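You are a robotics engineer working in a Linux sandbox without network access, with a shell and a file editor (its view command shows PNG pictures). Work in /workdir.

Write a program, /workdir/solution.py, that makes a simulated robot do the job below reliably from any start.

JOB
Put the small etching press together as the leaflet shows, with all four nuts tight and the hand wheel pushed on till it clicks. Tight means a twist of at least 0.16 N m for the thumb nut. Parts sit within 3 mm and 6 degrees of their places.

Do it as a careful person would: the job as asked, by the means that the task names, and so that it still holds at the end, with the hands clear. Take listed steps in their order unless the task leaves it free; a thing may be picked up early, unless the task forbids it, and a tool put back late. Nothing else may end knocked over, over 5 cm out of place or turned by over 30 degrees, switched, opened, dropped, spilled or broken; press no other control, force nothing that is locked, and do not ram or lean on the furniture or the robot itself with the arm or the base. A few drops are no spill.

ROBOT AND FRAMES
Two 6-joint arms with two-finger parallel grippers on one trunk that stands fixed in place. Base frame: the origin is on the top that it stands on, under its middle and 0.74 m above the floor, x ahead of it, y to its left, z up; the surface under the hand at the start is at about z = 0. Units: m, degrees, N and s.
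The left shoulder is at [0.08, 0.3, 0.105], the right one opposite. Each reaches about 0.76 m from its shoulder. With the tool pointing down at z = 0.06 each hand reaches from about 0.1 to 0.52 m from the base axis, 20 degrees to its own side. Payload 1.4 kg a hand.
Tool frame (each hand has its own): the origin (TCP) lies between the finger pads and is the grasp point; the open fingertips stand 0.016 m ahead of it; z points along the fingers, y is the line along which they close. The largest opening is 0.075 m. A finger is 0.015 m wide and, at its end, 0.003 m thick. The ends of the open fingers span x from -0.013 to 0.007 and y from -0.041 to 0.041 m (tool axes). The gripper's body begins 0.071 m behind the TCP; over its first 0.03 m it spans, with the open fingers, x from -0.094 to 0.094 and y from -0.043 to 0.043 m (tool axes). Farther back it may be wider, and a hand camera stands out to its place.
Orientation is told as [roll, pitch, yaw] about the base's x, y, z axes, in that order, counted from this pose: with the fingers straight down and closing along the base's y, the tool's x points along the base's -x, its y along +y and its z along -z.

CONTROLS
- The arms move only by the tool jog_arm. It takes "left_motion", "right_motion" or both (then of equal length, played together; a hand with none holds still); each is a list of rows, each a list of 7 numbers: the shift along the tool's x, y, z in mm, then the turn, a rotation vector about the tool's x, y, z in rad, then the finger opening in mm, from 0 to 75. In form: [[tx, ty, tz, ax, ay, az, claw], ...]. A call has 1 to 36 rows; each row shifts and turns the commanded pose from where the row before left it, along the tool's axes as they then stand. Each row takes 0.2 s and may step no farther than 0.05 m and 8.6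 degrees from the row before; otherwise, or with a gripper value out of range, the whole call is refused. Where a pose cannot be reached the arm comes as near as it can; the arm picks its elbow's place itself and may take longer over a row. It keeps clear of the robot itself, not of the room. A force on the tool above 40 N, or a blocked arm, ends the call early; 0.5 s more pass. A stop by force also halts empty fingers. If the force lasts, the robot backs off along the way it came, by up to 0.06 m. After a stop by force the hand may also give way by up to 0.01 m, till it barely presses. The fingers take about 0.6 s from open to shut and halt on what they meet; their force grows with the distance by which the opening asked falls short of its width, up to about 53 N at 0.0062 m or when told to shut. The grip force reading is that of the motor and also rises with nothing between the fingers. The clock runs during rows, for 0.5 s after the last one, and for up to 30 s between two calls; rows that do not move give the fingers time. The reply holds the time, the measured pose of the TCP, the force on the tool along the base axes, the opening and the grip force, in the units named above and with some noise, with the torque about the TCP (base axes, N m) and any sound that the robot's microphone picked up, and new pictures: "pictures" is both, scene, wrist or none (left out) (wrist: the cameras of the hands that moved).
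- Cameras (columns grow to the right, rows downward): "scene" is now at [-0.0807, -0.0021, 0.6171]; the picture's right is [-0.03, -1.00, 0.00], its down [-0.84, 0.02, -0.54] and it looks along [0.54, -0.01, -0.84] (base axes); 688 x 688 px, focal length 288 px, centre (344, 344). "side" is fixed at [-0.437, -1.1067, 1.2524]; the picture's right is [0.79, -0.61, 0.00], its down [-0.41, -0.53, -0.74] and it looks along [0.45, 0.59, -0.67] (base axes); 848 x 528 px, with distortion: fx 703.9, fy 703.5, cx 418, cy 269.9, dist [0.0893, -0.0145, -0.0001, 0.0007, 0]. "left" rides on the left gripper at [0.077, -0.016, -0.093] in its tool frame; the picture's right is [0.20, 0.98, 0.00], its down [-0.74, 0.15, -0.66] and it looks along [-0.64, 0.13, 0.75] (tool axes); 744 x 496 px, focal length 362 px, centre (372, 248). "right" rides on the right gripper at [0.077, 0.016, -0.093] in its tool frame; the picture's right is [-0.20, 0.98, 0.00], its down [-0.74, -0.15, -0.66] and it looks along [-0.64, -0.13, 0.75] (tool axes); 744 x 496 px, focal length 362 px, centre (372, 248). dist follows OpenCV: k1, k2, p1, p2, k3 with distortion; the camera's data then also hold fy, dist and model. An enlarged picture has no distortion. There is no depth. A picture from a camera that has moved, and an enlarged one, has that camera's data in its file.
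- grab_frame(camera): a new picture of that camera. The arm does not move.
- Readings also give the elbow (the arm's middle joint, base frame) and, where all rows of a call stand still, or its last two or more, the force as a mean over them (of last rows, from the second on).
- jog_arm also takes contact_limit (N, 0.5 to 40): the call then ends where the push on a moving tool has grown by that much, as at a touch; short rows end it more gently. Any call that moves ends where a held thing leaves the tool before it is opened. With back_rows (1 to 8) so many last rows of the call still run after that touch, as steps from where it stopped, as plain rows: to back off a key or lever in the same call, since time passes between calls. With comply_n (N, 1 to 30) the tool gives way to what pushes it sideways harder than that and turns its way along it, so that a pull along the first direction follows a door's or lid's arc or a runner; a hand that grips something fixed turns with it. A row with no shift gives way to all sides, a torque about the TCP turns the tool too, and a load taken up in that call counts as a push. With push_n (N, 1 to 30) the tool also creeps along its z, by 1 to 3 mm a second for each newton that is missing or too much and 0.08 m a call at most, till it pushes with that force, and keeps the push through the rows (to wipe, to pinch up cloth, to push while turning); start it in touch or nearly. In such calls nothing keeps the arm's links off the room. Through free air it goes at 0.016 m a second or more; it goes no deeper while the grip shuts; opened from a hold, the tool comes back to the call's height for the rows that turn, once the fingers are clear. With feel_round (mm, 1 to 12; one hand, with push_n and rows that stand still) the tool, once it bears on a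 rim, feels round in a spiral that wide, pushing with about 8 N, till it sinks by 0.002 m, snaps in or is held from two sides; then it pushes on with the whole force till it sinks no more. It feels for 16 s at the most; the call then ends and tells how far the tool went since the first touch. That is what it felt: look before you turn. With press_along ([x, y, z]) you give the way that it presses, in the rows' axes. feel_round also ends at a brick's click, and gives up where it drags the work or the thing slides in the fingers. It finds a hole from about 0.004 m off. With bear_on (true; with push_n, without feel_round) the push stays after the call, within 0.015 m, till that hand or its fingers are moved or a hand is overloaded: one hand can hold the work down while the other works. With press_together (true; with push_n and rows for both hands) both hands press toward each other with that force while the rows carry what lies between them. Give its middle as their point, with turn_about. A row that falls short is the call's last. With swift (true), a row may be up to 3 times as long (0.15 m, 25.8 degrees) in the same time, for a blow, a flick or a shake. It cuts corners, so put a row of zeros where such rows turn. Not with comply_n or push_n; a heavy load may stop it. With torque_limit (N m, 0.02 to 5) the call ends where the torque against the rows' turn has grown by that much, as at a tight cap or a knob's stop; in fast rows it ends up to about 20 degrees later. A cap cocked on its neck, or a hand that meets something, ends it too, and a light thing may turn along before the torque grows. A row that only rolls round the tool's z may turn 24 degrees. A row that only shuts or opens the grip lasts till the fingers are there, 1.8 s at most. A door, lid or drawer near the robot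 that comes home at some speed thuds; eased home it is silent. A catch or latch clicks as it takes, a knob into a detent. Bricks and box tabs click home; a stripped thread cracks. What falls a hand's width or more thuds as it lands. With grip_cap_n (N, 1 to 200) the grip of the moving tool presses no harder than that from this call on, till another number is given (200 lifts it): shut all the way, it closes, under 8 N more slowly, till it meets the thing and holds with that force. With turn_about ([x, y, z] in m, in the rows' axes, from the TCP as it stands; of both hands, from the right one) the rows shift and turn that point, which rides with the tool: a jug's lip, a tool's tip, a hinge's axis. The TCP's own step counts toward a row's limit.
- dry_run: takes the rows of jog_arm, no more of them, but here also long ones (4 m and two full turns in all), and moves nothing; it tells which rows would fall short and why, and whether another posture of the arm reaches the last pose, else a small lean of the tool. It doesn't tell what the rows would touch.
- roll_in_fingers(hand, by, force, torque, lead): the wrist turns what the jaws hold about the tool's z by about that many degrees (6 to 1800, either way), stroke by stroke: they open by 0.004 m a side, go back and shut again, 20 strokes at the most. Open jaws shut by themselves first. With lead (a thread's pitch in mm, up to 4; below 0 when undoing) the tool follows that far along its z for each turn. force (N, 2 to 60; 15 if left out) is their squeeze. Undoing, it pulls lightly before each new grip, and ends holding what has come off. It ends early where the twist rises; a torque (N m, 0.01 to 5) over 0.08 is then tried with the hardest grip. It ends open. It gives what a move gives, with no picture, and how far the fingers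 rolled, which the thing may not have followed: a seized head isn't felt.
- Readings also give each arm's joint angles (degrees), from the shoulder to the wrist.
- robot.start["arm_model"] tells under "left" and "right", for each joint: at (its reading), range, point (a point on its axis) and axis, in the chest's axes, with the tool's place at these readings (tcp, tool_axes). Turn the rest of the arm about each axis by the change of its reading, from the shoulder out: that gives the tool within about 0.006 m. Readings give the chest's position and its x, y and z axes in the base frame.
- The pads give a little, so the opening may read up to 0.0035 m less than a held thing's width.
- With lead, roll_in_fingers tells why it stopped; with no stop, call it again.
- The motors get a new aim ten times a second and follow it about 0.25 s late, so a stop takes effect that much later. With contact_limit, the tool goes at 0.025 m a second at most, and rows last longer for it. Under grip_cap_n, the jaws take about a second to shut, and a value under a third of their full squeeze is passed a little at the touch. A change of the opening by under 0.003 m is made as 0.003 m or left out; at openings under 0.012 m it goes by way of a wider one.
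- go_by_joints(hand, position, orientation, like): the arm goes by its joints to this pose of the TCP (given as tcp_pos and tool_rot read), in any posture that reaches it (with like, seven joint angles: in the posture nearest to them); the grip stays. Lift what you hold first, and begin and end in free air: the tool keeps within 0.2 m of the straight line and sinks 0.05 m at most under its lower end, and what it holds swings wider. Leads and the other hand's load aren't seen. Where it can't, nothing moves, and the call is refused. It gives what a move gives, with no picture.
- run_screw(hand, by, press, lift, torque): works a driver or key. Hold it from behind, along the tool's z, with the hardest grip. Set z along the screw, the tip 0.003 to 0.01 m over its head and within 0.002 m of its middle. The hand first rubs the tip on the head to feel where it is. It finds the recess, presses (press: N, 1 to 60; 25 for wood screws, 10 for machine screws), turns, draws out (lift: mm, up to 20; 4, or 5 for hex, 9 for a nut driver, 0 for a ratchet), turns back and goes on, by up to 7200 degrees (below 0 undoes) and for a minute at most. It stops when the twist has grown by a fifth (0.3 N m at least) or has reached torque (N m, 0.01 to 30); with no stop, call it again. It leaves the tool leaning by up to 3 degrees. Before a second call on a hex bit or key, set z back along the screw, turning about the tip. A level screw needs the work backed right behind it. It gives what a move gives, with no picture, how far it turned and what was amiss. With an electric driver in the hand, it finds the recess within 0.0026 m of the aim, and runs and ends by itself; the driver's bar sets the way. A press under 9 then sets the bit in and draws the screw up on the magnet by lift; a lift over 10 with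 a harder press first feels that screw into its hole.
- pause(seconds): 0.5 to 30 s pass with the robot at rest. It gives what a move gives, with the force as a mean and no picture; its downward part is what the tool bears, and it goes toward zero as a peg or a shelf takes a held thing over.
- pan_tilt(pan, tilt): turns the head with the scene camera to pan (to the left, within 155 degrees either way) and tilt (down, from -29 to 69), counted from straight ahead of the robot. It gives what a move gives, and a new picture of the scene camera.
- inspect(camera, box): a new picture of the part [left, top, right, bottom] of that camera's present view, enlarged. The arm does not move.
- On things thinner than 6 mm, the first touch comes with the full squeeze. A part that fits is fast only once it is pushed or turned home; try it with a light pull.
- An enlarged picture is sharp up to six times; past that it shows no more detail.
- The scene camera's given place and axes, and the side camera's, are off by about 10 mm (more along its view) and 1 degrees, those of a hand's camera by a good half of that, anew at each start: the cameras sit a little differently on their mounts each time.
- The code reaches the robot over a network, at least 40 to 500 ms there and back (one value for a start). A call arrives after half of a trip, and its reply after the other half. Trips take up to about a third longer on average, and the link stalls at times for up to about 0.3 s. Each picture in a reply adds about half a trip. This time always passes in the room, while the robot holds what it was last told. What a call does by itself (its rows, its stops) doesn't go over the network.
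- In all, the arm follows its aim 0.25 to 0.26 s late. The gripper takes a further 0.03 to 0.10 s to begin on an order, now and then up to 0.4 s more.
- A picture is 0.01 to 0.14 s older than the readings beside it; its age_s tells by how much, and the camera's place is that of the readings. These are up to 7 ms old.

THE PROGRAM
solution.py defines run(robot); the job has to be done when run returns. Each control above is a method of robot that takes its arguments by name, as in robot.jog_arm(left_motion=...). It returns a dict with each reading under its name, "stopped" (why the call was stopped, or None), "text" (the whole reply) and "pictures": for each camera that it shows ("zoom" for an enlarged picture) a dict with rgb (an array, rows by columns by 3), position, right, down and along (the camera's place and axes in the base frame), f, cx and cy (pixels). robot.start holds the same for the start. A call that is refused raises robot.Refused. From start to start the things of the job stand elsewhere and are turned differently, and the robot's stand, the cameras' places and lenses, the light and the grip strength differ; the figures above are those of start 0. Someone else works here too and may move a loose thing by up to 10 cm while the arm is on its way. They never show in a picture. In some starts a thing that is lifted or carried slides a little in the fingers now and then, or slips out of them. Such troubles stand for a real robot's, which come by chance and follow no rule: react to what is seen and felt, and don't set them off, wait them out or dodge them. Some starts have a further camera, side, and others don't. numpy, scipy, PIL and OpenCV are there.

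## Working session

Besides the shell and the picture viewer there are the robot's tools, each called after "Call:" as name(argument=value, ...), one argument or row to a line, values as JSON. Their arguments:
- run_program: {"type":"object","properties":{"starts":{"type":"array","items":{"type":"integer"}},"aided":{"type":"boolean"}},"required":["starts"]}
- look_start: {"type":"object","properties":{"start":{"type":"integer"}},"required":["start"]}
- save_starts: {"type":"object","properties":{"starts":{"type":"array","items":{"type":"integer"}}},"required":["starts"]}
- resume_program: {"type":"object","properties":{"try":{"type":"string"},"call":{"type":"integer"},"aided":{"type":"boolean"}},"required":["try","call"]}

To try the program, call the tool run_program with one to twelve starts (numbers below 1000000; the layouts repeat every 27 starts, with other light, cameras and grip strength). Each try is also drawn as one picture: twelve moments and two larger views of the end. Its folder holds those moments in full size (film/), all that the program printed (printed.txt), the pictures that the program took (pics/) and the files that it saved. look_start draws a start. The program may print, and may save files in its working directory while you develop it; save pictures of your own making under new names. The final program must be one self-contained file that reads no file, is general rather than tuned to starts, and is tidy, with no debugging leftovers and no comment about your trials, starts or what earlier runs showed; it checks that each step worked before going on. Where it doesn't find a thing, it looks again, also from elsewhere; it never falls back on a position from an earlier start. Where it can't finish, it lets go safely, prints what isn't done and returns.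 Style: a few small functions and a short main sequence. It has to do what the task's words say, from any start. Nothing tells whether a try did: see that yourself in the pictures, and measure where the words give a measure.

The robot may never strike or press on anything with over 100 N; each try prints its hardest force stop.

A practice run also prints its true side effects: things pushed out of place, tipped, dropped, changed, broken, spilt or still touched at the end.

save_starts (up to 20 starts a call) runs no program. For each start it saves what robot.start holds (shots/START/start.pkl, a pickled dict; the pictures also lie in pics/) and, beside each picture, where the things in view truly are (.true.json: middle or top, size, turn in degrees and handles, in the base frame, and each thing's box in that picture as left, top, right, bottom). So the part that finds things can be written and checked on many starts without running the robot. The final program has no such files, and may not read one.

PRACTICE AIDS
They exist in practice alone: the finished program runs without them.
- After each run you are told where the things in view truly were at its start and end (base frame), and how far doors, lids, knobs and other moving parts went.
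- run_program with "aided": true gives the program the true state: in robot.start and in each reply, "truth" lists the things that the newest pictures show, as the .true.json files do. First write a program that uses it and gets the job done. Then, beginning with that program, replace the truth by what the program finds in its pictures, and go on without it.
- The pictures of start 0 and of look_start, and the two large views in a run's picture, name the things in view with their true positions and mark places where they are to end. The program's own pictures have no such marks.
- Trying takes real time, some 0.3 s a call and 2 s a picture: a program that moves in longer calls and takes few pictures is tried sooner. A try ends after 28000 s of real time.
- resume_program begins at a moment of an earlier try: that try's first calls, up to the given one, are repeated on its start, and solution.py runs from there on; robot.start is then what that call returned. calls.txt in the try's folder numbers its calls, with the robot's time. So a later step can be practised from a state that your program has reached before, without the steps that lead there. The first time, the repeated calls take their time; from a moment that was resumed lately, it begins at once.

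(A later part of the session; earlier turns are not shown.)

Call:
run_program(
  starts=[222,225,228,229,232,237],
)

```text
start 222: the program ran to its end; ended at 2314 s after 1035 calls; force stops 0; side effects: none; picture: runs/057_start222/film.png
truly, at the start (base frame, m): press frame middle [0.348, -0.015, 0.05], turned -84.0 degrees; lower roller middle [0.32, 0.19, 0.019], turned -90.0 degrees; bed plate middle [0.44, 0.26, 0.016], turned -90.0 degrees; felt pad middle [0.295, -0.24, 0.015], turned -90.0 degrees; top roller middle [0.31, 0.265, 0.019], turned -90.0 degrees; bearing bar middle [0.375, -0.22, 0.016], turned -90.0 degrees; bearing bar middle [0.44, -0.22, 0.016], turned -90.0 degrees; thumb nut middle [0.415, -0.433, 0.007], turned 61.0 degrees; thumb nut middle [0.215, -0.398, 0.007], turned -41.0 degrees; thumb nut middle [0.358, -0.468, 0.007], turned 157.0 degrees; thumb nut middle [0.265, -0.434, 0.007], turned 114.0 degrees; hand wheel middle [0.3, -0.36, 0.02], turned -90.0 degrees; roller tray middle [0.365, 0.26, 0.007], turned -90.0 degrees; fittings tray middle [0.365, -0.28, 0.008], turned -90.0 degrees; yellow t-shirt middle [0.603, -0.421, 0.032], its own corners (two of the hem, then the upper outer ends) [[0.524, -0.425, 0.001], [0.596, -0.417, 0.001], [0.652, -0.519, 0.001], [0.548, -0.344, 0.001]], the middle of its top edge [0.687, -0.443, 0.005], 21% lying open; fern print tea towel middle [0.614, 0.422, 0.029], its own corners [[0.506, 0.454, 0.001], [0.582, 0.358, 0.001], [0.649, 0.361, 0.001], [0.599, 0.512, 0.001]], 22% lying open
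truly, at the end (base frame, m): press frame middle [0.219, -0.033, 0.05], turned -179.0 degrees; lower roller middle [0.218, -0.033, 0.025], turned -179.0 degrees; bed plate middle [0.219, -0.034, 0.042], turned 1.0 degrees; felt pad middle [0.218, -0.035, 0.047], turned -178.0 degrees; top roller middle [0.219, -0.024, 0.062], turned -178.0 degrees; bearing bar middle [0.22, -0.073, 0.078], turned -179.0 degrees; bearing bar middle [0.218, 0.008, 0.078], turned -179.0 degrees; thumb nut middle [0.194, -0.075, 0.095], turned 136.0 degrees; thumb nut middle [0.244, 0.008, 0.095], turned -22.0 degrees; thumb nut middle [0.246, -0.074, 0.095], turned -139.0 degrees; thumb nut middle [0.192, 0.007, 0.095], turned -125.0 degrees; hand wheel middle [0.217, 0.033, 0.062], turned -179.0 degrees; fittings tray middle [0.365, -0.28, 0.008], turned -90.0 degrees; roller tray middle [0.365, 0.26, 0.007], turned -90.0 degrees
the top roller is not where it was; looking again
the thumb nut is not where it was; looking again
The press is put together.

start 225: the program ran to its end; ended at 2382 s after 1027 calls; force stops 0; side effects: none; picture: runs/057_start225/film.png
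truly, at the start (base frame, m): press frame middle [0.358, -0.005, 0.05], turned 172.0 degrees; lower roller middle [0.33, 0.199, 0.019], turned -89.0 degrees; bed plate middle [0.449, 0.271, 0.016], turned -89.0 degrees; felt pad middle [0.295, -0.24, 0.015], turned -90.0 degrees; top roller middle [0.319, 0.274, 0.019], turned -89.0 degrees; bearing bar middle [0.375, -0.22, 0.016], turned -90.0 degrees; bearing bar middle [0.44, -0.22, 0.016], turned -90.0 degrees; thumb nut middle [0.215, -0.454, 0.007], turned 104.0 degrees; thumb nut middle [0.425, -0.384, 0.012], turned 15.0 degrees; thumb nut middle [0.335, -0.352, 0.012], turned 142.0 degrees; thumb nut middle [0.435, -0.501, 0.007], turned -140.0 degrees; hand wheel middle [0.222, -0.259, 0.015], turned -7.0 degrees; roller tray middle [0.374, 0.27, 0.007], turned -89.0 degrees; fittings tray middle [0.365, -0.28, 0.008], turned -90.0 degrees; yellow t-shirt middle [0.603, -0.421, 0.032], its own corners (two of the hem, then the upper outer ends) [[0.524, -0.425, 0.001], [0.596, -0.417, 0.001], [0.652, -0.519, 0.001], [0.548, -0.344, 0.001]], the middle of its top edge [0.687, -0.443, 0.005], 21% lying open; fern print tea towel middle [0.614, 0.422, 0.029], its own corners [[0.506, 0.454, 0.001], [0.582, 0.358, 0.001], [0.649, 0.361, 0.001], [0.599, 0.512, 0.001]], 22% lying open
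truly, at the end (base frame, m): press frame middle [0.222, -0.024, 0.05], turned 179.0 degrees; lower roller middle [0.221, -0.023, 0.025], turned 179.0 degrees; bed plate middle [0.222, -0.024, 0.042], turned -2.0 degrees; felt pad middle [0.223, -0.024, 0.047], turned 179.0 degrees; top roller middle [0.222, -0.015, 0.062], turned 179.0 degrees; bearing bar middle [0.222, 0.018, 0.078], turned 179.0 degrees; bearing bar middle [0.22, -0.064, 0.078], turned 179.0 degrees; thumb nut middle [0.197, 0.018, 0.095], turned -106.0 degrees; thumb nut middle [0.247, -0.065, 0.095], turned -43.0 degrees; thumb nut middle [0.195, -0.064, 0.095], turned -155.0 degrees; thumb nut middle [0.249, 0.017, 0.095], turned 6.0 degrees; hand wheel middle [0.223, 0.042, 0.062], turned -1.0 degrees; fittings tray middle [0.365, -0.28, 0.008], turned -90.0 degrees; roller tray middle [0.374, 0.27, 0.007], turned -89.0 degrees
the bearing bar is not where it was; looking again
The press is put together.

start 228: the program ran to its end; ended at 2104 s after 1058 calls; force stops 0; side effects: none; picture: runs/057_start228/film.png
truly, at the start (base frame, m): press frame middle [0.377, 0.046, 0.05], turned 160.0 degrees; lower roller middle [0.323, 0.215, 0.019], turned -87.0 degrees; bed plate middle [0.44, 0.29, 0.016], turned -87.0 degrees; felt pad middle [0.295, -0.19, 0.015], turned -90.0 degrees; top roller middle [0.31, 0.289, 0.019], turned -87.0 degrees; bearing bar middle [0.375, -0.17, 0.016], turned -90.0 degrees; bearing bar middle [0.44, -0.17, 0.016], turned -90.0 degrees; thumb nut middle [0.443, -0.253, 0.012], turned -45.0 degrees; thumb nut middle [0.384, -0.279, 0.012], turned 165.0 degrees; thumb nut middle [0.459, -0.402, 0.007], turned 48.0 degrees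; thumb nut middle [0.322, -0.402, 0.007], turned 63.0 degrees; hand wheel middle [0.21, -0.336, 0.015], turned 54.0 degrees; roller tray middle [0.365, 0.287, 0.007], turned -87.0 degrees; fittings tray middle [0.365, -0.23, 0.008], turned -90.0 degrees; yellow t-shirt middle [0.603, -0.371, 0.032], its own corners (two of the hem, then the upper outer ends) [[0.524, -0.375, 0.001], [0.596, -0.367, 0.001], [0.652, -0.469, 0.001], [0.548, -0.294, 0.001]], the middle of its top edge [0.687, -0.393, 0.005], 21% lying open; fern print tea towel middle [0.614, 0.472, 0.029], its own corners [[0.506, 0.504, 0.001], [0.582, 0.408, 0.001], [0.649, 0.411, 0.001], [0.599, 0.562, 0.001]], 22% lying open
truly, at the end (base frame, m): press frame middle [0.212, -0.037, 0.05], turned 175.0 degrees; lower roller middle [0.212, -0.037, 0.025], turned 175.0 degrees; bed plate middle [0.213, -0.038, 0.042], turned -5.0 degrees; felt pad middle [0.213, -0.037, 0.047], turned -5.0 degrees; top roller middle [0.213, -0.028, 0.062], turned 175.0 degrees; bearing bar middle [0.209, -0.077, 0.078], turned 175.0 degrees; bearing bar middle [0.216, 0.003, 0.078], turned 175.0 degrees; thumb nut middle [0.183, -0.075, 0.095], turned -4.0 degrees; thumb nut middle [0.235, -0.08, 0.095], turned -167.0 degrees; thumb nut middle [0.242, 0.002, 0.095], turned 64.0 degrees; thumb nut middle [0.19, 0.006, 0.095], turned 146.0 degrees; hand wheel middle [0.218, 0.029, 0.062], turned 175.0 degrees; roller tray middle [0.365, 0.286, 0.007], turned -87.0 degrees
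The press is put together.

start 229: the program ran to its end; ended at 2402 s after 999 calls; force stops 0; side effects: none; picture: runs/057_start229/film.png
truly, at the start (base frame, m): press frame middle [0.358, 0.009, 0.05], turned 179.0 degrees; lower roller middle [0.327, 0.179, 0.019], turned -86.0 degrees; bed plate middle [0.442, 0.257, 0.016], turned -86.0 degrees; felt pad middle [0.297, -0.234, 0.015], turned -95.0 degrees; top roller middle [0.312, 0.253, 0.019], turned -86.0 degrees; bearing bar middle [0.378, -0.22, 0.016], turned -95.0 degrees; bearing bar middle [0.443, -0.226, 0.016], turned -95.0 degrees; thumb nut middle [0.462, -0.392, 0.012], turned -103.0 degrees; thumb nut middle [0.277, -0.471, 0.007], turned 78.0 degrees; thumb nut middle [0.412, -0.327, 0.012], turned 70.0 degrees; thumb nut middle [0.418, -0.485, 0.007], turned -121.0 degrees; hand wheel middle [0.299, -0.385, 0.02], turned -30.0 degrees; roller tray middle [0.367, 0.252, 0.007], turned -86.0 degrees; fittings tray middle [0.363, -0.279, 0.008], turned -95.0 degrees; yellow t-shirt middle [0.603, -0.421, 0.032], its own corners (two of the hem, then the upper outer ends) [[0.524, -0.425, 0.001], [0.596, -0.417, 0.001], [0.652, -0.519, 0.001], [0.548, -0.344, 0.001]], the middle of its top edge [0.687, -0.443, 0.005], 21% lying open; fern print tea towel middle [0.614, 0.422, 0.029], its own corners [[0.506, 0.454, 0.001], [0.582, 0.358, 0.001], [0.649, 0.361, 0.001], [0.599, 0.512, 0.001]], 22% lying open
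truly, at the end (base frame, m): press frame middle [0.208, -0.035, 0.05], turned -179.0 degrees; lower roller middle [0.207, -0.035, 0.025], turned -179.0 degrees; bed plate middle [0.208, -0.035, 0.042], turned 1.0 degrees; felt pad middle [0.209, -0.034, 0.047], turned -179.0 degrees; top roller middle [0.208, -0.026, 0.062], turned -179.0 degrees; bearing bar middle [0.207, 0.007, 0.078], turned -180.0 degrees; bearing bar middle [0.208, -0.075, 0.078], turned -179.0 degrees; thumb nut middle [0.234, -0.075, 0.095], turned -63.0 degrees; thumb nut middle [0.233, 0.007, 0.095], turned 168.0 degrees; thumb nut middle [0.181, 0.006, 0.095], turned 133.0 degrees; thumb nut middle [0.182, -0.076, 0.095], turned -59.0 degrees; hand wheel middle [0.206, 0.032, 0.062], turned 1.0 degrees; fittings tray middle [0.363, -0.279, 0.008], turned -95.0 degrees; roller tray middle [0.367, 0.252, 0.007], turned -86.0 degrees
The press is put together.

start 232: the program ran to its end; ended at 2996 s after 1301 calls; force stops 0; side effects: none; picture: runs/057_start232/film.png
truly, at the start (base frame, m): press frame middle [0.333, 0.134, 0.05], turned 9.0 degrees; lower roller middle [0.328, 0.388, 0.019], turned -89.0 degrees; bed plate middle [0.446, 0.46, 0.016], turned -89.0 degrees; felt pad middle [0.295, -0.04, 0.015], turned -90.0 degrees; top roller middle [0.317, 0.462, 0.019], turned -89.0 degrees; bearing bar middle [0.375, -0.02, 0.016], turned -90.0 degrees; bearing bar middle [0.44, -0.02, 0.016], turned -90.0 degrees; thumb nut middle [0.457, -0.267, 0.007], turned -61.0 degrees; thumb nut middle [0.361, -0.097, 0.012], turned -123.0 degrees; thumb nut middle [0.445, -0.105, 0.012], turned -90.0 degrees; thumb nut middle [0.468, -0.159, 0.012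], turned -170.0 degrees; hand wheel middle [0.219, -0.165, 0.015], turned -156.0 degrees; roller tray middle [0.371, 0.459, 0.007], turned -89.0 degrees; press leaflet middle [0.611, 0.213, 0.133], turned -90.0 degrees; yellow t-shirt middle [0.603, -0.221, 0.032], its own corners (two of the hem, then the upper outer ends) [[0.524, -0.225, 0.001], [0.596, -0.217, 0.001], [0.652, -0.319, 0.001], [0.548, -0.144, 0.001]], the middle of its top edge [0.687, -0.243, 0.005], 21% lying open; fittings tray middle [0.365, -0.08, 0.008], turned -90.0 degrees
truly, at the end (base frame, m): press frame middle [0.257, 0.115, 0.05], turned -178.0 degrees; lower roller middle [0.256, 0.115, 0.025], turned -178.0 degrees; bed plate middle [0.255, 0.115, 0.042], turned -179.0 degrees; felt pad middle [0.257, 0.115, 0.047], turned 2.0 degrees; top roller middle [0.256, 0.124, 0.062], turned -178.0 degrees; bearing bar middle [0.258, 0.073, 0.078], turned 2.0 degrees; bearing bar middle [0.255, 0.156, 0.078], turned 2.0 degrees; thumb nut middle [0.232, 0.073, 0.095], turned -12.0 degrees; thumb nut middle [0.229, 0.155, 0.095], turned -49.0 degrees; thumb nut middle [0.281, 0.157, 0.095], turned 50.0 degrees; thumb nut middle [0.284, 0.075, 0.095], turned 9.0 degrees; hand wheel middle [0.254, 0.181, 0.062], turned -178.0 degrees; roller tray middle [0.371, 0.459, 0.007], turned -89.0 degrees
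The press is put together.

start 237: the program ran to its end; ended at 2223 s after 1062 calls; force stops 0; side effects: none; picture: runs/057_start237/film.png
truly, at the start (base frame, m): press frame middle [0.336, 0.002, 0.05], turned -44.0 degrees; lower roller middle [0.32, 0.19, 0.019], turned -90.0 degrees; bed plate middle [0.44, 0.26, 0.016], turned -90.0 degrees; felt pad middle [0.297, -0.223, 0.015], turned -93.0 degrees; top roller middle [0.31, 0.265, 0.019], turned -90.0 degrees; bearing bar middle [0.378, -0.207, 0.016], turned -93.0 degrees; bearing bar middle [0.443, -0.211, 0.016], turned -93.0 degrees; thumb nut middle [0.378, -0.363, 0.012], turned -99.0 degrees; thumb nut middle [0.42, -0.364, 0.012], turned -169.0 degrees; thumb nut middle [0.475, -0.448, 0.007], turned 22.0 degrees; thumb nut middle [0.413, -0.466, 0.007], turned 176.0 degrees; hand wheel middle [0.259, -0.352, 0.02], turned -120.0 degrees; roller tray middle [0.365, 0.26, 0.007], turned -90.0 degrees; fittings tray middle [0.365, -0.267, 0.008], turned -93.0 degrees; yellow t-shirt middle [0.603, -0.421, 0.032], its own corners (two of the hem, then the upper outer ends) [[0.524, -0.425, 0.001], [0.596, -0.417, 0.001], [0.652, -0.519, 0.001], [0.548, -0.344, 0.001]], the middle of its top edge [0.687, -0.443, 0.005], 21% lying open; fern print tea towel middle [0.614, 0.422, 0.029], its own corners [[0.506, 0.454, 0.001], [0.582, 0.358, 0.001], [0.649, 0.361, 0.001], [0.599, 0.512, 0.001]], 22% lying open
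truly, at the end (base frame, m): press frame middle [0.198, -0.038, 0.05], turned -177.0 degrees; lower roller middle [0.199, -0.039, 0.025], turned -177.0 degrees; bed plate middle [0.198, -0.038, 0.042], turned 3.0 degrees; felt pad middle [0.199, -0.039, 0.047], turned -177.0 degrees; top roller middle [0.198, -0.03, 0.062], turned -177.0 degrees; bearing bar middle [0.196, 0.003, 0.078], turned -177.0 degrees; bearing bar middle [0.2, -0.079, 0.078], turned -177.0 degrees; thumb nut middle [0.17, 0.001, 0.095], turned -35.0 degrees; thumb nut middle [0.174, -0.081, 0.095], turned -155.0 degrees; thumb nut middle [0.226, -0.078, 0.095], turned 39.0 degrees; thumb nut middle [0.222, 0.004, 0.095], turned -48.0 degrees; hand wheel middle [0.195, 0.028, 0.062], turned 4.0 degrees; fittings tray middle [0.365, -0.267, 0.008], turned -93.0 degrees; roller tray middle [0.365, 0.26, 0.007], turned -90.0 degrees
The press is put together.
```

```bash
cd /workdir; ls runs/057_start222 runs/057_start222/film; tail -3 runs/057_start222/calls.txt; ls runs/057_start222/pics | tail -5; cat runs/057_start222/printed.txt
```

```text
runs/057_start222:
calls.txt
film
film.png
pics
printed.txt
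solution.py

runs/057_start222/film:
00_0s.png
01_55s.png
02_123s.png
03_216s.png
04_334s.png
05_517s.png
06_800s.png
07_994s.png
08_1232s.png
09_1532s.png
10_1959s.png
11_2314s.png
1033 2305.4 s go_by_joints
1034 2313.4 s jog_arm
1035 2314.3 s jog_arm
978_right.png
980_right.json
980_right.png
984_right.json
984_right.png
the top roller is not where it was; looking again
the thumb nut is not where it was; looking again
The press is put together.
```

View /workdir/runs/057_start232/film.png

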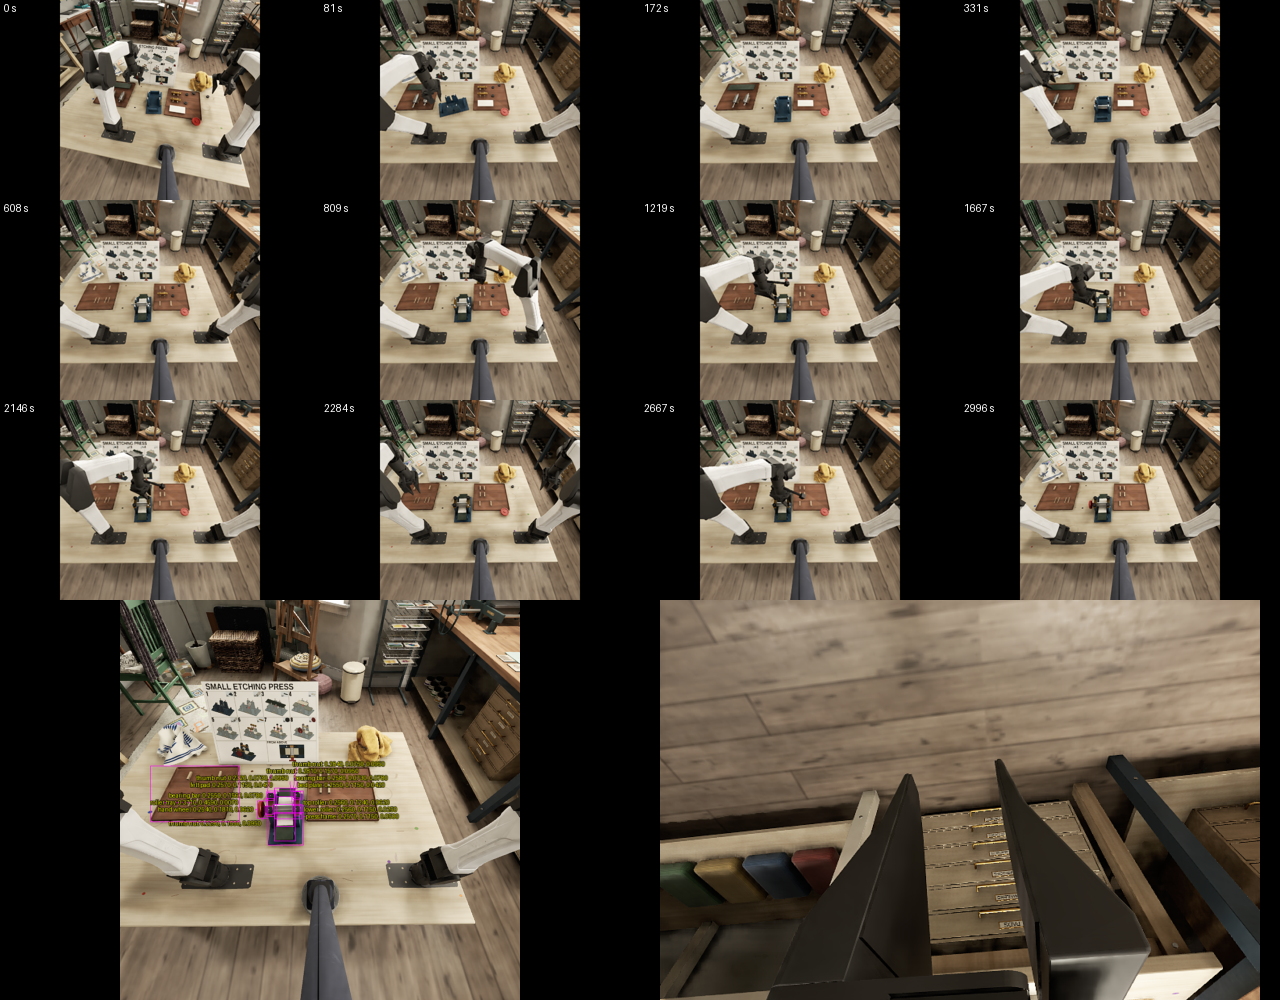

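```bash
cd /workdir/dev; cat > endchk.py <<'EOF'
"""ends typed from the tool's replies: frame x y yaw; lower; bed; felt; top; bars; nuts; wheel (mm)"""
import numpy as np, sys
E={}
for l in open('/workdir/dev/ends.txt'):
    k,t=l.split(':'); E[k]=[list(map(float,p.split())) for p in t.split(';')]
N=['lower','bed','felt','top','bar','bar','nut','nut','nut','nut','wheel']
S={'lower':[(0,0,24.5)],'bed':[(0,0,41.5)],'felt':[(0,0,46.5)],'top':[(0,9.6,62.5)],'bar':[(0,41,78),(0,-41,78)],'nut':[(x,y,94.5) for x in(26,-26) for y in(41,-41)],'wheel':[(0,66.5,62.5)]}
for k,rows in E.items():
    if len(sys.argv)>1 and k not in sys.argv[1:]: continue
    fx,fy,yaw=rows[0]; a=np.radians(yaw+180); R=np.array([[np.cos(a),np.sin(a)],[-np.sin(a),np.cos(a)]]); out=[]
    for n,r in zip(N,rows[1:]):
        p=np.r_[R@(np.array(r[:2])-(fx,fy)),r[2]]; out.append((min(np.linalg.norm(p-s) for s in S[n]),n))
    print(k,' '.join(f'{n} {d:.1f}' for d,n in out),'| worst',round(max(out)[0],1))
EOF
cat > ends.txt <<'EOF'
194:227 -27 -175;226 -27 25;226 -28 42;228 -27 47;226 -18 62;230 -68 78;223 13 78;205 -70 95;249 16 95;256 -66 95;197 11 95;220 39 62
197:205 -20 -178;204 -21 25;204 -19 42;206 -19 47;204 -11 62;203 22 78;206 -60 78;229 22 95;180 -62 95;232 -60 95;177 20 95;202 46 62
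199:214 -8 -174;213 -9 25;213 -9 42;215 -9 47;213 0 62;209 33 78;218 -49 78;192 -52 95;184 30 95;236 35 95;244 -47 95;208 57 62
203:200 27 -179;200 27 25;199 27 42;201 26 47;200 35 62;199 68 78;202 -15 78;174 67 95;226 68 95;175 -15 95;227 -14 95;200 93 62
208:206 -15 177;205 -16 25;204 -15 42;205 -15 47;206 -6 62;203 -56 78;208 26 78;178 -54 95;229 -57 95;182 28 95;234 25 95;209 51 62
212:196 -15 180;196 -15 25;195 -15 42;197 -15 47;196 -6 62;196 27 78;196 -56 78;170 -55 95;222 26 95;170 27 95;222 -56 95;197 51 62
222:219 -33 -179;218 -33 25;219 -34 42;218 -35 47;219 -24 62;220 -73 78;218 8 78;194 -75 95;244 8 95;246 -74 95;192 7 95;217 33 62
225:222 -24 179;221 -23 25;222 -24 42;223 -24 47;222 -15 62;222 18 78;220 -64 78;197 18 95;247 -65 95;195 -64 95;249 17 95;223 42 62
228:212 -37 175;212 -37 25;213 -38 42;213 -37 47;213 -28 62;209 -77 78;216 3 78;183 -75 95;235 -80 95;242 2 95;190 6 95;218 29 62
229:208 -35 -179;207 -35 25;208 -35 42;209 -34 47;208 -26 62;207 7 78;208 -75 78;234 -75 95;233 7 95;181 6 95;182 -76 95;206 32 62
232:257 115 -178;256 115 25;255 115 42;257 115 47;256 124 62;258 73 78;255 156 78;232 73 95;229 155 95;281 157 95;284 75 95;254 181 62
237:198 -38 -177;199 -39 25;198 -38 42;199 -39 47;198 -30 62;196 3 78;200 -79 78;170 1 95;174 -81 95;226 -78 95;222 4 95;195 28 62
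EOF
python3 endchk.py; python3 - <<'EOF'
import cv2,glob,numpy as np
ims=[]
for s in (222,225,228,229,232,237):
    f=sorted(glob.glob(f'/workdir/runs/057_start{s}/pics/*_left.png')+glob.glob(f'/workdir/runs/057_start{s}/pics/*_right.png'),key=lambda p:int(p.split('/')[-1].split('_')[0]))
    im=cv2.resize(cv2.imread(f[-2]),(558,372)); cv2.putText(im,f'{s} {f[-2].split("/")[-1]}',(5,20),0,.6,(0,255,255),2); ims.append(im)
cv2.imwrite('/tmp/m.png',np.vstack([np.hstack(ims[:3]),np.hstack(ims[3:])]))
EOF
```

```text
194 lower 1.1 bed 1.5 felt 1.1 top 0.8 bar 0.6 bar 0.9 nut 0.6 nut 0.6 nut 0.8 nut 0.9 wheel 1.3 | worst 1.5
197 lower 1.5 bed 1.5 felt 1.5 top 1.0 bar 1.2 bar 1.1 nut 0.8 nut 0.7 nut 0.7 nut 0.8 wheel 1.0 | worst 1.5
199 lower 1.5 bed 1.5 felt 1.5 top 1.6 bar 0.7 bar 0.4 nut 0.8 nut 0.5 nut 0.8 nut 1.1 wheel 1.6 | worst 1.6
203 lower 0.5 bed 1.1 felt 1.5 top 1.7 bar 0.3 bar 1.6 nut 1.0 nut 1.0 nut 0.8 nut 0.7 wheel 1.4 | worst 1.7
208 lower 1.5 bed 2.1 felt 1.1 top 0.9 bar 0.9 bar 0.2 nut 0.8 nut 1.0 nut 0.9 nut 0.7 wheel 0.8 | worst 2.1
212 lower 0.5 bed 1.1 felt 1.1 top 0.8 bar 1.0 bar 0.0 nut 1.1 nut 0.5 nut 1.1 nut 0.5 wheel 1.2 | worst 1.2
222 lower 1.1 bed 1.1 felt 2.3 top 0.8 bar 1.0 bar 0.3 nut 0.8 nut 0.7 nut 0.7 nut 0.8 wheel 1.1 | worst 2.3
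225 lower 1.5 bed 0.5 felt 1.1 top 0.8 bar 1.2 bar 1.6 nut 0.8 nut 0.7 nut 0.8 nut 0.7 wheel 0.7 | worst 1.6
228 lower 0.5 bed 1.5 felt 1.1 top 0.8 bar 1.0 bar 0.9 nut 0.9 nut 0.8 nut 0.8 nut 0.6 wheel 0.6 | worst 1.5
229 lower 1.1 bed 0.5 felt 1.5 top 0.8 bar 1.0 bar 1.2 nut 1.0 nut 0.8 nut 0.7 nut 1.0 wheel 1.1 | worst 1.5
232 lower 1.1 bed 2.1 felt 0.5 top 1.0 bar 1.1 bar 0.6 nut 0.7 nut 0.8 nut 0.8 nut 0.7 wheel 1.0 | worst 2.1
237 lower 1.5 bed 0.5 felt 1.5 top 1.7 bar 0.2 bar 0.2 nut 0.8 nut 0.9 nut 0.7 nut 0.6 wheel 0.8 | worst 1.7
```

View /tmp/m.png

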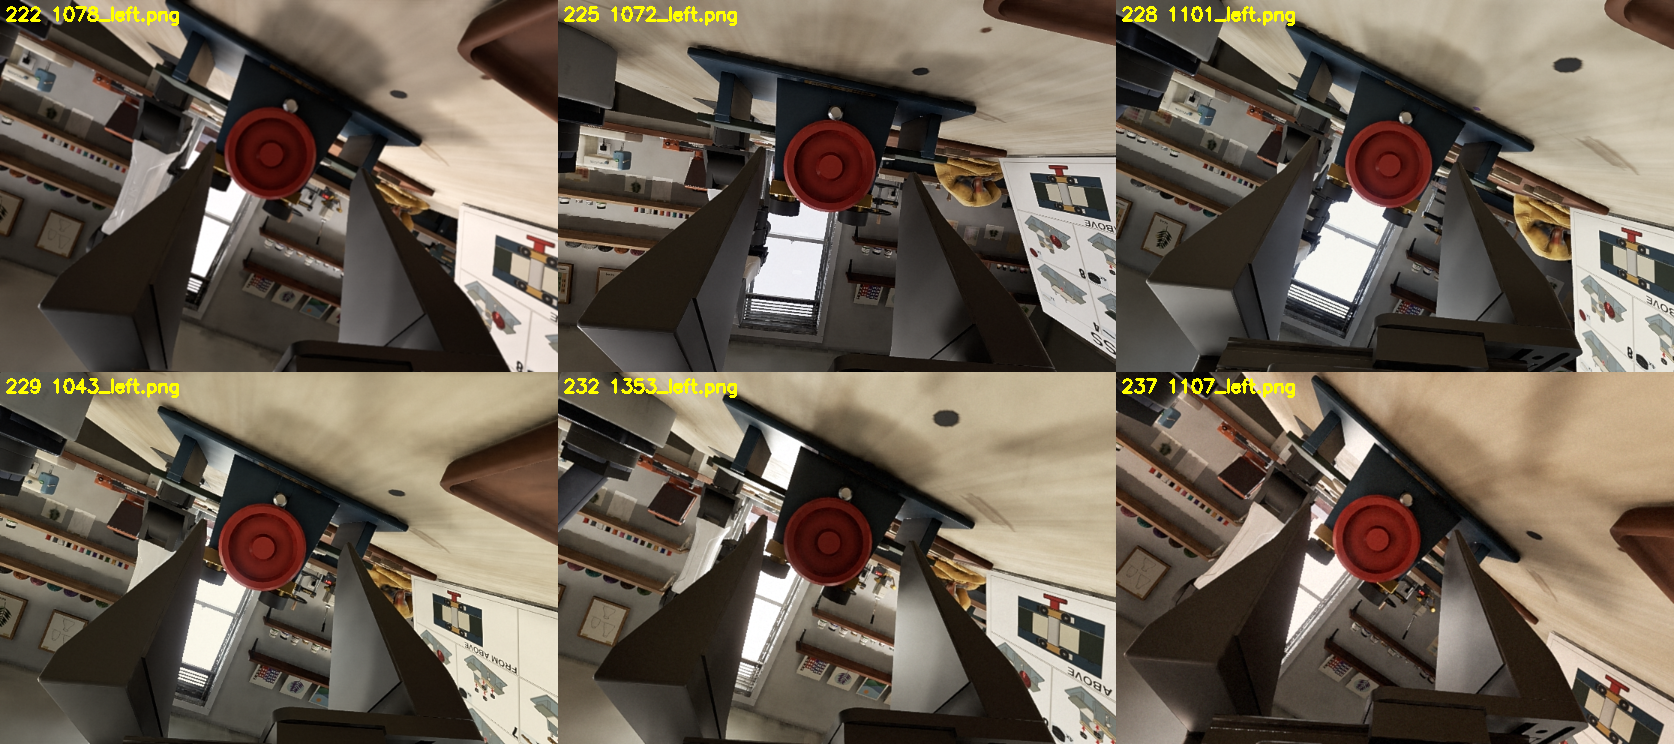

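Call:
run_program(
  starts=[218,231,236,238,240,242],
)

```text
start 218: the program ran to its end; ended at 1025 s after 562 calls; force stops 1, the hardest at 40 N; side effects: none; picture: runs/058_start218/film.png
truly, at the start (base frame, m): press frame middle [0.415, -0.025, 0.05], turned -117.0 degrees; lower roller middle [0.327, 0.176, 0.019], turned -87.0 degrees; bed plate middle [0.443, 0.253, 0.016], turned -87.0 degrees; felt pad middle [0.295, -0.24, 0.015], turned -90.0 degrees; top roller middle [0.313, 0.251, 0.019], turned -87.0 degrees; bearing bar middle [0.375, -0.22, 0.016], turned -90.0 degrees; bearing bar middle [0.44, -0.22, 0.016], turned -90.0 degrees; thumb nut middle [0.407, -0.43, 0.007], turned -1.0 degrees; thumb nut middle [0.347, -0.445, 0.007], turned -149.0 degrees; thumb nut middle [0.379, -0.302, 0.012], turned -19.0 degrees; thumb nut middle [0.46, -0.47, 0.007], turned -155.0 degrees; hand wheel middle [0.186, -0.281, 0.015], turned 138.0 degrees; roller tray middle [0.368, 0.249, 0.007], turned -87.0 degrees; fittings tray middle [0.365, -0.28, 0.008], turned -90.0 degrees; yellow t-shirt middle [0.603, -0.421, 0.032], its own corners (two of the hem, then the upper outer ends) [[0.524, -0.425, 0.001], [0.596, -0.417, 0.001], [0.652, -0.519, 0.001], [0.548, -0.344, 0.001]], the middle of its top edge [0.687, -0.443, 0.005], 21% lying open; fern print tea towel middle [0.614, 0.422, 0.029], its own corners [[0.506, 0.454, 0.001], [0.582, 0.358, 0.001], [0.649, 0.361, 0.001], [0.599, 0.512, 0.001]], 22% lying open
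truly, at the end (base frame, m): press frame middle [0.23, -0.042, 0.05], turned 177.0 degrees; lower roller middle [0.23, -0.043, 0.025], turned 177.0 degrees; bed plate middle [0.23, -0.042, 0.042], turned -2.0 degrees; felt pad middle [0.231, -0.041, 0.047], turned -2.0 degrees; top roller middle [0.313, 0.251, 0.019], turned -87.0 degrees; bearing bar middle [0.375, -0.22, 0.016], turned -90.0 degrees; bearing bar middle [0.44, -0.22, 0.016], turned -90.0 degrees; thumb nut middle [0.407, -0.43, 0.007], turned -1.0 degrees; thumb nut middle [0.347, -0.445, 0.007], turned -149.0 degrees; thumb nut middle [0.379, -0.302, 0.012], turned -19.0 degrees; thumb nut middle [0.46, -0.47, 0.007], turned -155.0 degrees; hand wheel middle [0.186, -0.281, 0.015], turned 138.0 degrees; fittings tray middle [0.365, -0.28, 0.008], turned -90.0 degrees; roller tray middle [0.368, 0.249, 0.007], turned -87.0 degrees
the felt does not sit right; looking again
the felt does not sit right; looking again
the felt does not sit right; looking again
the felt does not sit right; looking again
the felt does not sit right; looking again
the felt does not sit right; looking again
the felt does not sit right; looking again
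the felt does not sit right; looking again
the felt does not sit right; looking again
the felt does not sit right; looking again
the felt does not sit right; looking again
the felt does not sit right; looking again
Stopped: the felt does not sit right. Not done: felt, top roller, bearing bar, bearing bar, thumb nut, thumb nut, thumb nut, thumb nut, hand wheel.

start 231: the program ran to its end; ended at 2549 s after 1165 calls; force stops 0; side effects: none; picture: runs/058_start231/film.png
truly, at the start (base frame, m): press frame middle [0.261, 0.185, 0.05], turned -107.0 degrees; lower roller middle [0.225, 0.397, 0.019], turned -87.0 degrees; bed plate middle [0.34, 0.474, 0.016], turned -87.0 degrees; felt pad middle [0.195, -0.04, 0.015], turned -90.0 degrees; top roller middle [0.211, 0.471, 0.019], turned -87.0 degrees; bearing bar middle [0.275, -0.02, 0.016], turned -90.0 degrees; bearing bar middle [0.34, -0.02, 0.016], turned -90.0 degrees; thumb nut middle [0.345, -0.166, 0.012], turned -119.0 degrees; thumb nut middle [0.351, -0.119, 0.012], turned 27.0 degrees; thumb nut middle [0.288, -0.283, 0.007], turned 21.0 degrees; thumb nut middle [0.377, -0.251, 0.007], turned 19.0 degrees; hand wheel middle [0.088, -0.058, 0.015], turned 104.0 degrees; press leaflet middle [0.52, 0.19, 0.133], turned -90.0 degrees; yellow t-shirt middle [0.503, -0.221, 0.032], its own corners (two of the hem, then the upper outer ends) [[0.424, -0.225, 0.001], [0.496, -0.217, 0.001], [0.552, -0.319, 0.001], [0.448, -0.144, 0.001]], the middle of its top edge [0.587, -0.243, 0.005], 21% lying open; roller tray middle [0.265, 0.47, 0.007], turned -87.0 degrees; fittings tray middle [0.265, -0.08, 0.008], turned -90.0 degrees
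truly, at the end (base frame, m): press frame middle [0.27, 0.112, 0.05], turned -178.0 degrees; lower roller middle [0.269, 0.112, 0.025], turned -178.0 degrees; bed plate middle [0.268, 0.111, 0.042], turned -178.0 degrees; felt pad middle [0.27, 0.111, 0.047], turned 2.0 degrees; top roller middle [0.269, 0.12, 0.062], turned -178.0 degrees; bearing bar middle [0.268, 0.152, 0.078], turned 2.0 degrees; bearing bar middle [0.27, 0.07, 0.078], turned 2.0 degrees; thumb nut middle [0.297, 0.071, 0.095], turned -103.0 degrees; thumb nut middle [0.242, 0.152, 0.095], turned 61.0 degrees; thumb nut middle [0.294, 0.153, 0.095], turned 86.0 degrees; thumb nut middle [0.245, 0.07, 0.095], turned 50.0 degrees; hand wheel middle [0.267, 0.178, 0.062], turned -167.0 degrees; roller tray middle [0.266, 0.47, 0.007], turned -87.0 degrees; fern print tea towel middle [0.514, 0.622, 0.029], its own corners [[0.406, 0.654, 0.001], [0.482, 0.558, 0.001], [0.549, 0.561, 0.001], [0.499, 0.712, 0.001]], 22% lying open
the fingers do not come down round the thumb nut; looking again
The press is put together.

start 236: the program ran to its end; ended at 3241 s after 1557 calls; force stops 0; side effects: none; picture: runs/058_start236/film.png
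truly, at the start (base frame, m): press frame middle [0.396, 0.194, 0.05], turned 70.0 degrees; lower roller middle [0.315, 0.399, 0.019], turned -94.0 degrees; bed plate middle [0.441, 0.459, 0.016], turned -94.0 degrees; felt pad middle [0.295, -0.04, 0.015], turned -90.0 degrees; top roller middle [0.312, 0.474, 0.019], turned -94.0 degrees; bearing bar middle [0.375, -0.02, 0.016], turned -90.0 degrees; bearing bar middle [0.44, -0.02, 0.016], turned -90.0 degrees; thumb nut middle [0.346, -0.101, 0.012], turned -11.0 degrees; thumb nut middle [0.321, -0.157, 0.012], turned -78.0 degrees; thumb nut middle [0.413, -0.148, 0.012], turned -100.0 degrees; thumb nut middle [0.461, -0.279, 0.007], turned 82.0 degrees; hand wheel middle [0.097, -0.143, 0.015], turned -3.0 degrees; roller tray middle [0.366, 0.465, 0.007], turned -94.0 degrees; yellow t-shirt middle [0.603, -0.221, 0.032], its own corners (two of the hem, then the upper outer ends) [[0.524, -0.225, 0.001], [0.596, -0.217, 0.001], [0.652, -0.319, 0.001], [0.548, -0.144, 0.001]], the middle of its top edge [0.687, -0.243, 0.005], 21% lying open; press leaflet middle [0.619, 0.185, 0.133], turned -91.0 degrees; fittings tray middle [0.365, -0.08, 0.008], turned -90.0 degrees
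truly, at the end (base frame, m): press frame middle [0.263, 0.096, 0.05], turned -179.0 degrees; lower roller middle [0.262, 0.096, 0.025], turned -179.0 degrees; bed plate middle [0.262, 0.095, 0.042], turned -179.0 degrees; felt pad middle [0.265, 0.095, 0.047], turned 1.0 degrees; top roller middle [0.263, 0.104, 0.062], turned -178.0 degrees; bearing bar middle [0.262, 0.137, 0.078], turned 1.0 degrees; bearing bar middle [0.263, 0.054, 0.078], turned 1.0 degrees; thumb nut middle [0.236, 0.136, 0.095], turned 58.0 degrees; thumb nut middle [0.288, 0.137, 0.095], turned -19.0 degrees; thumb nut middle [0.238, 0.054, 0.095], turned -45.0 degrees; thumb nut middle [0.29, 0.055, 0.095], turned 175.0 degrees; hand wheel middle [0.261, 0.161, 0.062], turned 2.0 degrees; roller tray middle [0.366, 0.465, 0.007], turned -95.0 degrees
the right arm was stopped (stopped in row 7 (right hand): the held thing left the tool; the commanded pose is now the measured one); looking again
the fingers do not come down round the bearing bar; looking again
the fingers do not come down round the bearing bar; looking again
the fingers do not come down round the bearing bar; looking again
the fingers do not come down round the bearing bar; looking again
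the left arm was stopped (stopped in row 6 (left hand): the held thing left the tool; the commanded pose is now the measured one); looking again
The press is put together.

start 238: the program ran to its end; ended at 2844 s after 1418 calls; force stops 0; side effects: none; picture: runs/058_start238/film.png
truly, at the start (base frame, m): press frame middle [0.322, 0.069, 0.05], turned 23.0 degrees; lower roller middle [0.325, 0.299, 0.019], turned -86.0 degrees; bed plate middle [0.44, 0.378, 0.016], turned -86.0 degrees; felt pad middle [0.295, -0.14, 0.015], turned -90.0 degrees; top roller middle [0.311, 0.374, 0.019], turned -86.0 degrees; bearing bar middle [0.375, -0.12, 0.016], turned -90.0 degrees; bearing bar middle [0.44, -0.12, 0.016], turned -90.0 degrees; thumb nut middle [0.461, -0.296, 0.013], turned 165.0 degrees; thumb nut middle [0.418, -0.282, 0.012], turned -18.0 degrees; thumb nut middle [0.341, -0.319, 0.007], turned 175.0 degrees; thumb nut middle [0.458, -0.396, 0.007], turned 66.0 degrees; hand wheel middle [0.214, -0.256, 0.015], turned -172.0 degrees; roller tray middle [0.365, 0.372, 0.007], turned -86.0 degrees; fittings tray middle [0.365, -0.18, 0.008], turned -90.0 degrees; yellow t-shirt middle [0.603, -0.321, 0.032], its own corners (two of the hem, then the upper outer ends) [[0.524, -0.325, 0.001], [0.596, -0.317, 0.001], [0.652, -0.419, 0.001], [0.548, -0.244, 0.001]], the middle of its top edge [0.687, -0.343, 0.005], 21% lying open; press leaflet middle [0.613, 0.087, 0.133], turned -90.0 degrees
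truly, at the end (base frame, m): press frame middle [0.212, 0.026, 0.05], turned 179.0 degrees; lower roller middle [0.211, 0.026, 0.025], turned 179.0 degrees; bed plate middle [0.211, 0.025, 0.042], turned 179.0 degrees; felt pad middle [0.212, 0.026, 0.047], turned -1.0 degrees; top roller middle [0.212, 0.034, 0.062], turned 179.0 degrees; bearing bar middle [0.213, 0.067, 0.078], turned 179.0 degrees; bearing bar middle [0.211, -0.016, 0.078], turned 179.0 degrees; thumb nut middle [0.185, -0.015, 0.095], turned 30.0 degrees; thumb nut middle [0.238, 0.066, 0.095], turned 14.0 degrees; thumb nut middle [0.237, -0.016, 0.095], turned -5.0 degrees; thumb nut middle [0.186, 0.067, 0.095], turned -172.0 degrees; hand wheel middle [0.212, 0.092, 0.062], turned -1.0 degrees; roller tray middle [0.365, 0.373, 0.007], turned -86.0 degrees
The press is put together.

start 240: the program ran to its end; ended at 2475 s after 1047 calls; force stops 0; side effects: none; picture: runs/058_start240/film.png
truly, at the start (base frame, m): press frame middle [0.382, 0.014, 0.05], turned -87.0 degrees; lower roller middle [0.32, 0.19, 0.019], turned -90.0 degrees; bed plate middle [0.44, 0.26, 0.016], turned -90.0 degrees; felt pad middle [0.291, -0.222, 0.015], turned -90.0 degrees; top roller middle [0.31, 0.265, 0.019], turned -90.0 degrees; bearing bar middle [0.371, -0.202, 0.016], turned -90.0 degrees; bearing bar middle [0.436, -0.202, 0.016], turned -90.0 degrees; thumb nut middle [0.368, -0.452, 0.007], turned 18.0 degrees; thumb nut middle [0.28, -0.502, 0.007], turned 140.0 degrees; thumb nut middle [0.414, -0.455, 0.007], turned 90.0 degrees; thumb nut middle [0.47, -0.304, 0.012], turned -32.0 degrees; hand wheel middle [0.257, -0.324, 0.02], turned -95.0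 degrees; roller tray middle [0.365, 0.26, 0.007], turned -90.0 degrees; fittings tray middle [0.361, -0.262, 0.008], turned -90.0 degrees; yellow t-shirt middle [0.603, -0.421, 0.032], its own corners (two of the hem, then the upper outer ends) [[0.524, -0.425, 0.001], [0.596, -0.417, 0.001], [0.652, -0.519, 0.001], [0.548, -0.344, 0.001]], the middle of its top edge [0.687, -0.443, 0.005], 21% lying open; fern print tea towel middle [0.614, 0.422, 0.029], its own corners [[0.506, 0.454, 0.001], [0.582, 0.358, 0.001], [0.649, 0.361, 0.001], [0.599, 0.512, 0.001]], 22% lying open
truly, at the end (base frame, m): press frame middle [0.201, -0.046, 0.05], turned 178.0 degrees; lower roller middle [0.2, -0.047, 0.025], turned 178.0 degrees; bed plate middle [0.199, -0.046, 0.042], turned -3.0 degrees; felt pad middle [0.201, -0.046, 0.047], turned -2.0 degrees; top roller middle [0.201, -0.037, 0.062], turned 178.0 degrees; bearing bar middle [0.202, -0.005, 0.078], turned 178.0 degrees; bearing bar middle [0.199, -0.087, 0.078], turned 178.0 degrees; thumb nut middle [0.225, -0.088, 0.095], turned 92.0 degrees; thumb nut middle [0.173, -0.086, 0.095], turned -130.0 degrees; thumb nut middle [0.177, -0.004, 0.095], turned 173.0 degrees; thumb nut middle [0.229, -0.006, 0.095], turned 10.0 degrees; hand wheel middle [0.203, 0.02, 0.062], turned -2.0 degrees; fittings tray middle [0.362, -0.262, 0.008], turned -90.0 degrees; roller tray middle [0.365, 0.26, 0.007], turned -90.0 degrees
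The press is put together.

start 242: the program ran to its end; ended at 2341 s after 1100 calls; force stops 0; side effects: none; picture: runs/058_start242/film.png
truly, at the start (base frame, m): press frame middle [0.322, -0.025, 0.05], turned -146.0 degrees; lower roller middle [0.32, 0.19, 0.019], turned -90.0 degrees; bed plate middle [0.44, 0.26, 0.016], turned -90.0 degrees; felt pad middle [0.295, -0.24, 0.015], turned -90.0 degrees; top roller middle [0.31, 0.265, 0.019], turned -90.0 degrees; bearing bar middle [0.375, -0.22, 0.016], turned -90.0 degrees; bearing bar middle [0.44, -0.22, 0.016], turned -90.0 degrees; thumb nut middle [0.352, -0.309, 0.012], turned 134.0 degrees; thumb nut middle [0.412, -0.36, 0.012], turned -76.0 degrees; thumb nut middle [0.394, -0.454, 0.007], turned 139.0 degrees; thumb nut middle [0.324, -0.463, 0.007], turned 79.0 degrees; hand wheel middle [0.229, -0.361, 0.015], turned 100.0 degrees; roller tray middle [0.365, 0.26, 0.007], turned -90.0 degrees; fittings tray middle [0.365, -0.28, 0.008], turned -90.0 degrees; yellow t-shirt middle [0.603, -0.421, 0.032], its own corners (two of the hem, then the upper outer ends) [[0.524, -0.425, 0.001], [0.596, -0.417, 0.001], [0.652, -0.519, 0.001], [0.548, -0.344, 0.001]], the middle of its top edge [0.687, -0.443, 0.005], 21% lying open; fern print tea towel middle [0.614, 0.422, 0.029], its own corners [[0.506, 0.454, 0.001], [0.582, 0.358, 0.001], [0.649, 0.361, 0.001], [0.599, 0.512, 0.001]], 22% lying open
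truly, at the end (base frame, m): press frame middle [0.198, -0.037, 0.05], turned 180.0 degrees; lower roller middle [0.199, -0.037, 0.025], turned 180.0 degrees; bed plate middle [0.197, -0.038, 0.042], turned -1.0 degrees; felt pad middle [0.199, -0.038, 0.047], turned 179.0 degrees; top roller middle [0.198, -0.029, 0.062], turned -180.0 degrees; bearing bar middle [0.198, -0.079, 0.078], turned 179.0 degrees; bearing bar middle [0.198, 0.004, 0.078], turned 179.0 degrees; thumb nut middle [0.172, 0.004, 0.095], turned -165.0 degrees; thumb nut middle [0.224, -0.079, 0.095], turned -22.0 degrees; thumb nut middle [0.224, 0.003, 0.095], turned -101.0 degrees; thumb nut middle [0.172, -0.078, 0.095], turned 40.0 degrees; hand wheel middle [0.198, 0.029, 0.062], turned 0.0 degrees; fittings tray middle [0.365, -0.28, 0.008], turned -90.0 degrees; roller tray middle [0.365, 0.26, 0.007], turned -90.0 degrees
the left arm was stopped (stopped in row 6 (left hand): the held thing left the tool; the commanded pose is now the measured one); looking again
the bed plate does not sit right; looking again
The press is put together.
```

```bash
cd /workdir; ls runs/058_start218 ; ls runs/058_start218/pics | wc -l; mkdir -p keep/218; cp runs/058_start218/pics/* keep/218/ 2>/dev/null; cp runs/058_start218/film.png keep/218/; awk '$4!="jog_arm" && $4!="dry_run"{printf "%s:%s ",$1,substr($4,1,4)}' runs/058_start218/calls.txt | cut -c1-2500; ls runs/058_start218/pics | grep png | tr '\n' ' ' | cut -c1-2500
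```

```text
calls.txt
film
film.png
pics
printed.txt
solution.py
286
3:grab 6:grab 9:pan_ 10:insp 11:insp 12:insp 16:grab 18:grab 33:grab 34:go_b 39:grab 41:grab 74:grab 75:go_b 81:grab 83:grab 89:grab 91:grab 95:pan_ 96:insp 97:insp 98:insp 103:grab 106:grab 108:grab 112:grab 115:grab 117:grab 119:grab 121:grab 123:grab 125:grab 135:grab 140:grab 144:go_b 147:grab 150:grab 152:grab 156:grab 159:grab 161:grab 163:grab 165:grab 167:grab 169:grab 171:grab 173:grab 177:grab 182:grab 184:go_b 191:grab 194:grab 196:grab 200:grab 203:grab 205:grab 207:grab 209:grab 212:grab 219:go_b 222:grab 223:grab 225:grab 229:grab 231:grab 237:go_b 240:grab 241:grab 250:go_b 252:go_b 255:pan_ 256:insp 257:insp 258:insp 260:grab 268:grab 269:grab 278:go_b 280:go_b 283:pan_ 284:insp 285:insp 286:insp 288:grab 296:grab 297:grab 306:go_b 308:go_b 311:pan_ 312:insp 313:insp 314:insp 316:grab 324:grab 325:grab 334:go_b 336:go_b 339:pan_ 340:insp 341:insp 342:insp 344:grab 352:grab 353:grab 362:go_b 364:go_b 367:pan_ 368:insp 369:insp 370:insp 372:grab 380:grab 381:grab 390:go_b 392:go_b 395:pan_ 396:insp 397:insp 398:insp 400:grab 408:grab 409:grab 418:go_b 420:go_b 423:pan_ 424:insp 425:insp 426:insp 428:grab 436:grab 437:grab 446:go_b 448:go_b 451:pan_ 452:insp 453:insp 454:insp 456:grab 464:grab 465:grab 474:go_b 476:go_b 479:pan_ 480:insp 481:insp 482:insp 484:grab 492:grab 493:grab 502:go_b 504:go_b 507:pan_ 508:insp 509:insp 510:insp 512:grab 520:grab 521:grab 530:go_b 532:go_b 535:pan_ 536:insp 537:insp 538:insp 540:grab 548:grab 549:grab 558:go_b 560:go_b 
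000_left.png 000_right.png 000_scene.png 000_side.png 003_left.png 007_right.png 011_scene.png 012_zoom.png 013_zoom.png 014_zoom.png 020_right.png 022_right.png 041_right.png 049_left.png 051_left.png 091_left.png 100_right.png 102_right.png 110_left.png 112_left.png 117_scene.png 118_zoom.png 119_zoom.png 120_zoom.png 126_left.png 129_left.png 131_left.png 136_left.png 139_left.png 142_left.png 144_left.png 146_left.png 148_left.png 151_left.png 162_left.png 168_left.png 175_left.png 179_left.png 181_left.png 185_left.png 189_left.png 191_left.png 193_left.png 195_left.png 197_left.png 200_left.png 202_left.png 204_left.png 208_left.png 214_left.png 224_right.png 227_right.png 229_right.png 233_right.png 237_right.png 239_right.png 241_right.png 243_right.png 246_right.png 257_right.png 258_right.png 260_right.png 264_right.png 266_right.png 276_right.png 277_right.png 292_scene.png 293_zoom.png 294_zoom.png 295_zoom.png 297_right.png 306_right.png 307_right.png 321_scene.png 322_zoom.png 323_zoom.png 324_zoom.png 326_right.png 334_right.png 336_right.png 350_scene.png 351_zoom.png 352_zoom.png 353_zoom.png 355_right.png 363_right.png 364_right.png 379_scene.png 380_zoom.png 381_zoom.png 382_zoom.png 384_right.png 392_right.png 393_right.png 408_scene.png 409_zoom.png 410_zoom.png 411_zoom.png 413_right.png 421_right.png 422_right.png 437_scene.png 438_zoom.png 439_zoom.png 440_zoom.png 442_right.png 450_right.png 451_right.png 466_scene.png 467_zoom.png 468_zoom.png 469_zoom.png 471_right.png 479_right.png 480_right.png 495_scene.png 496_zoom.png 497_zoom.png 498_zoom.png 500_right.png 508_right.png 509_right.png 524_scene.png 525_zoom.png 526_zoom.png 527_zoom.png 529_right.png 537_right.png 538_right.png 553_scene.png 554_zoom.png 555_zoom.png 556_zoom.png 558_right.png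 566_right.png 567_right.png 582_scene.png 583_zoom.png 584_zoom.png 585_zoom.png 587_right.png 595_right.png 596_right.png 
```

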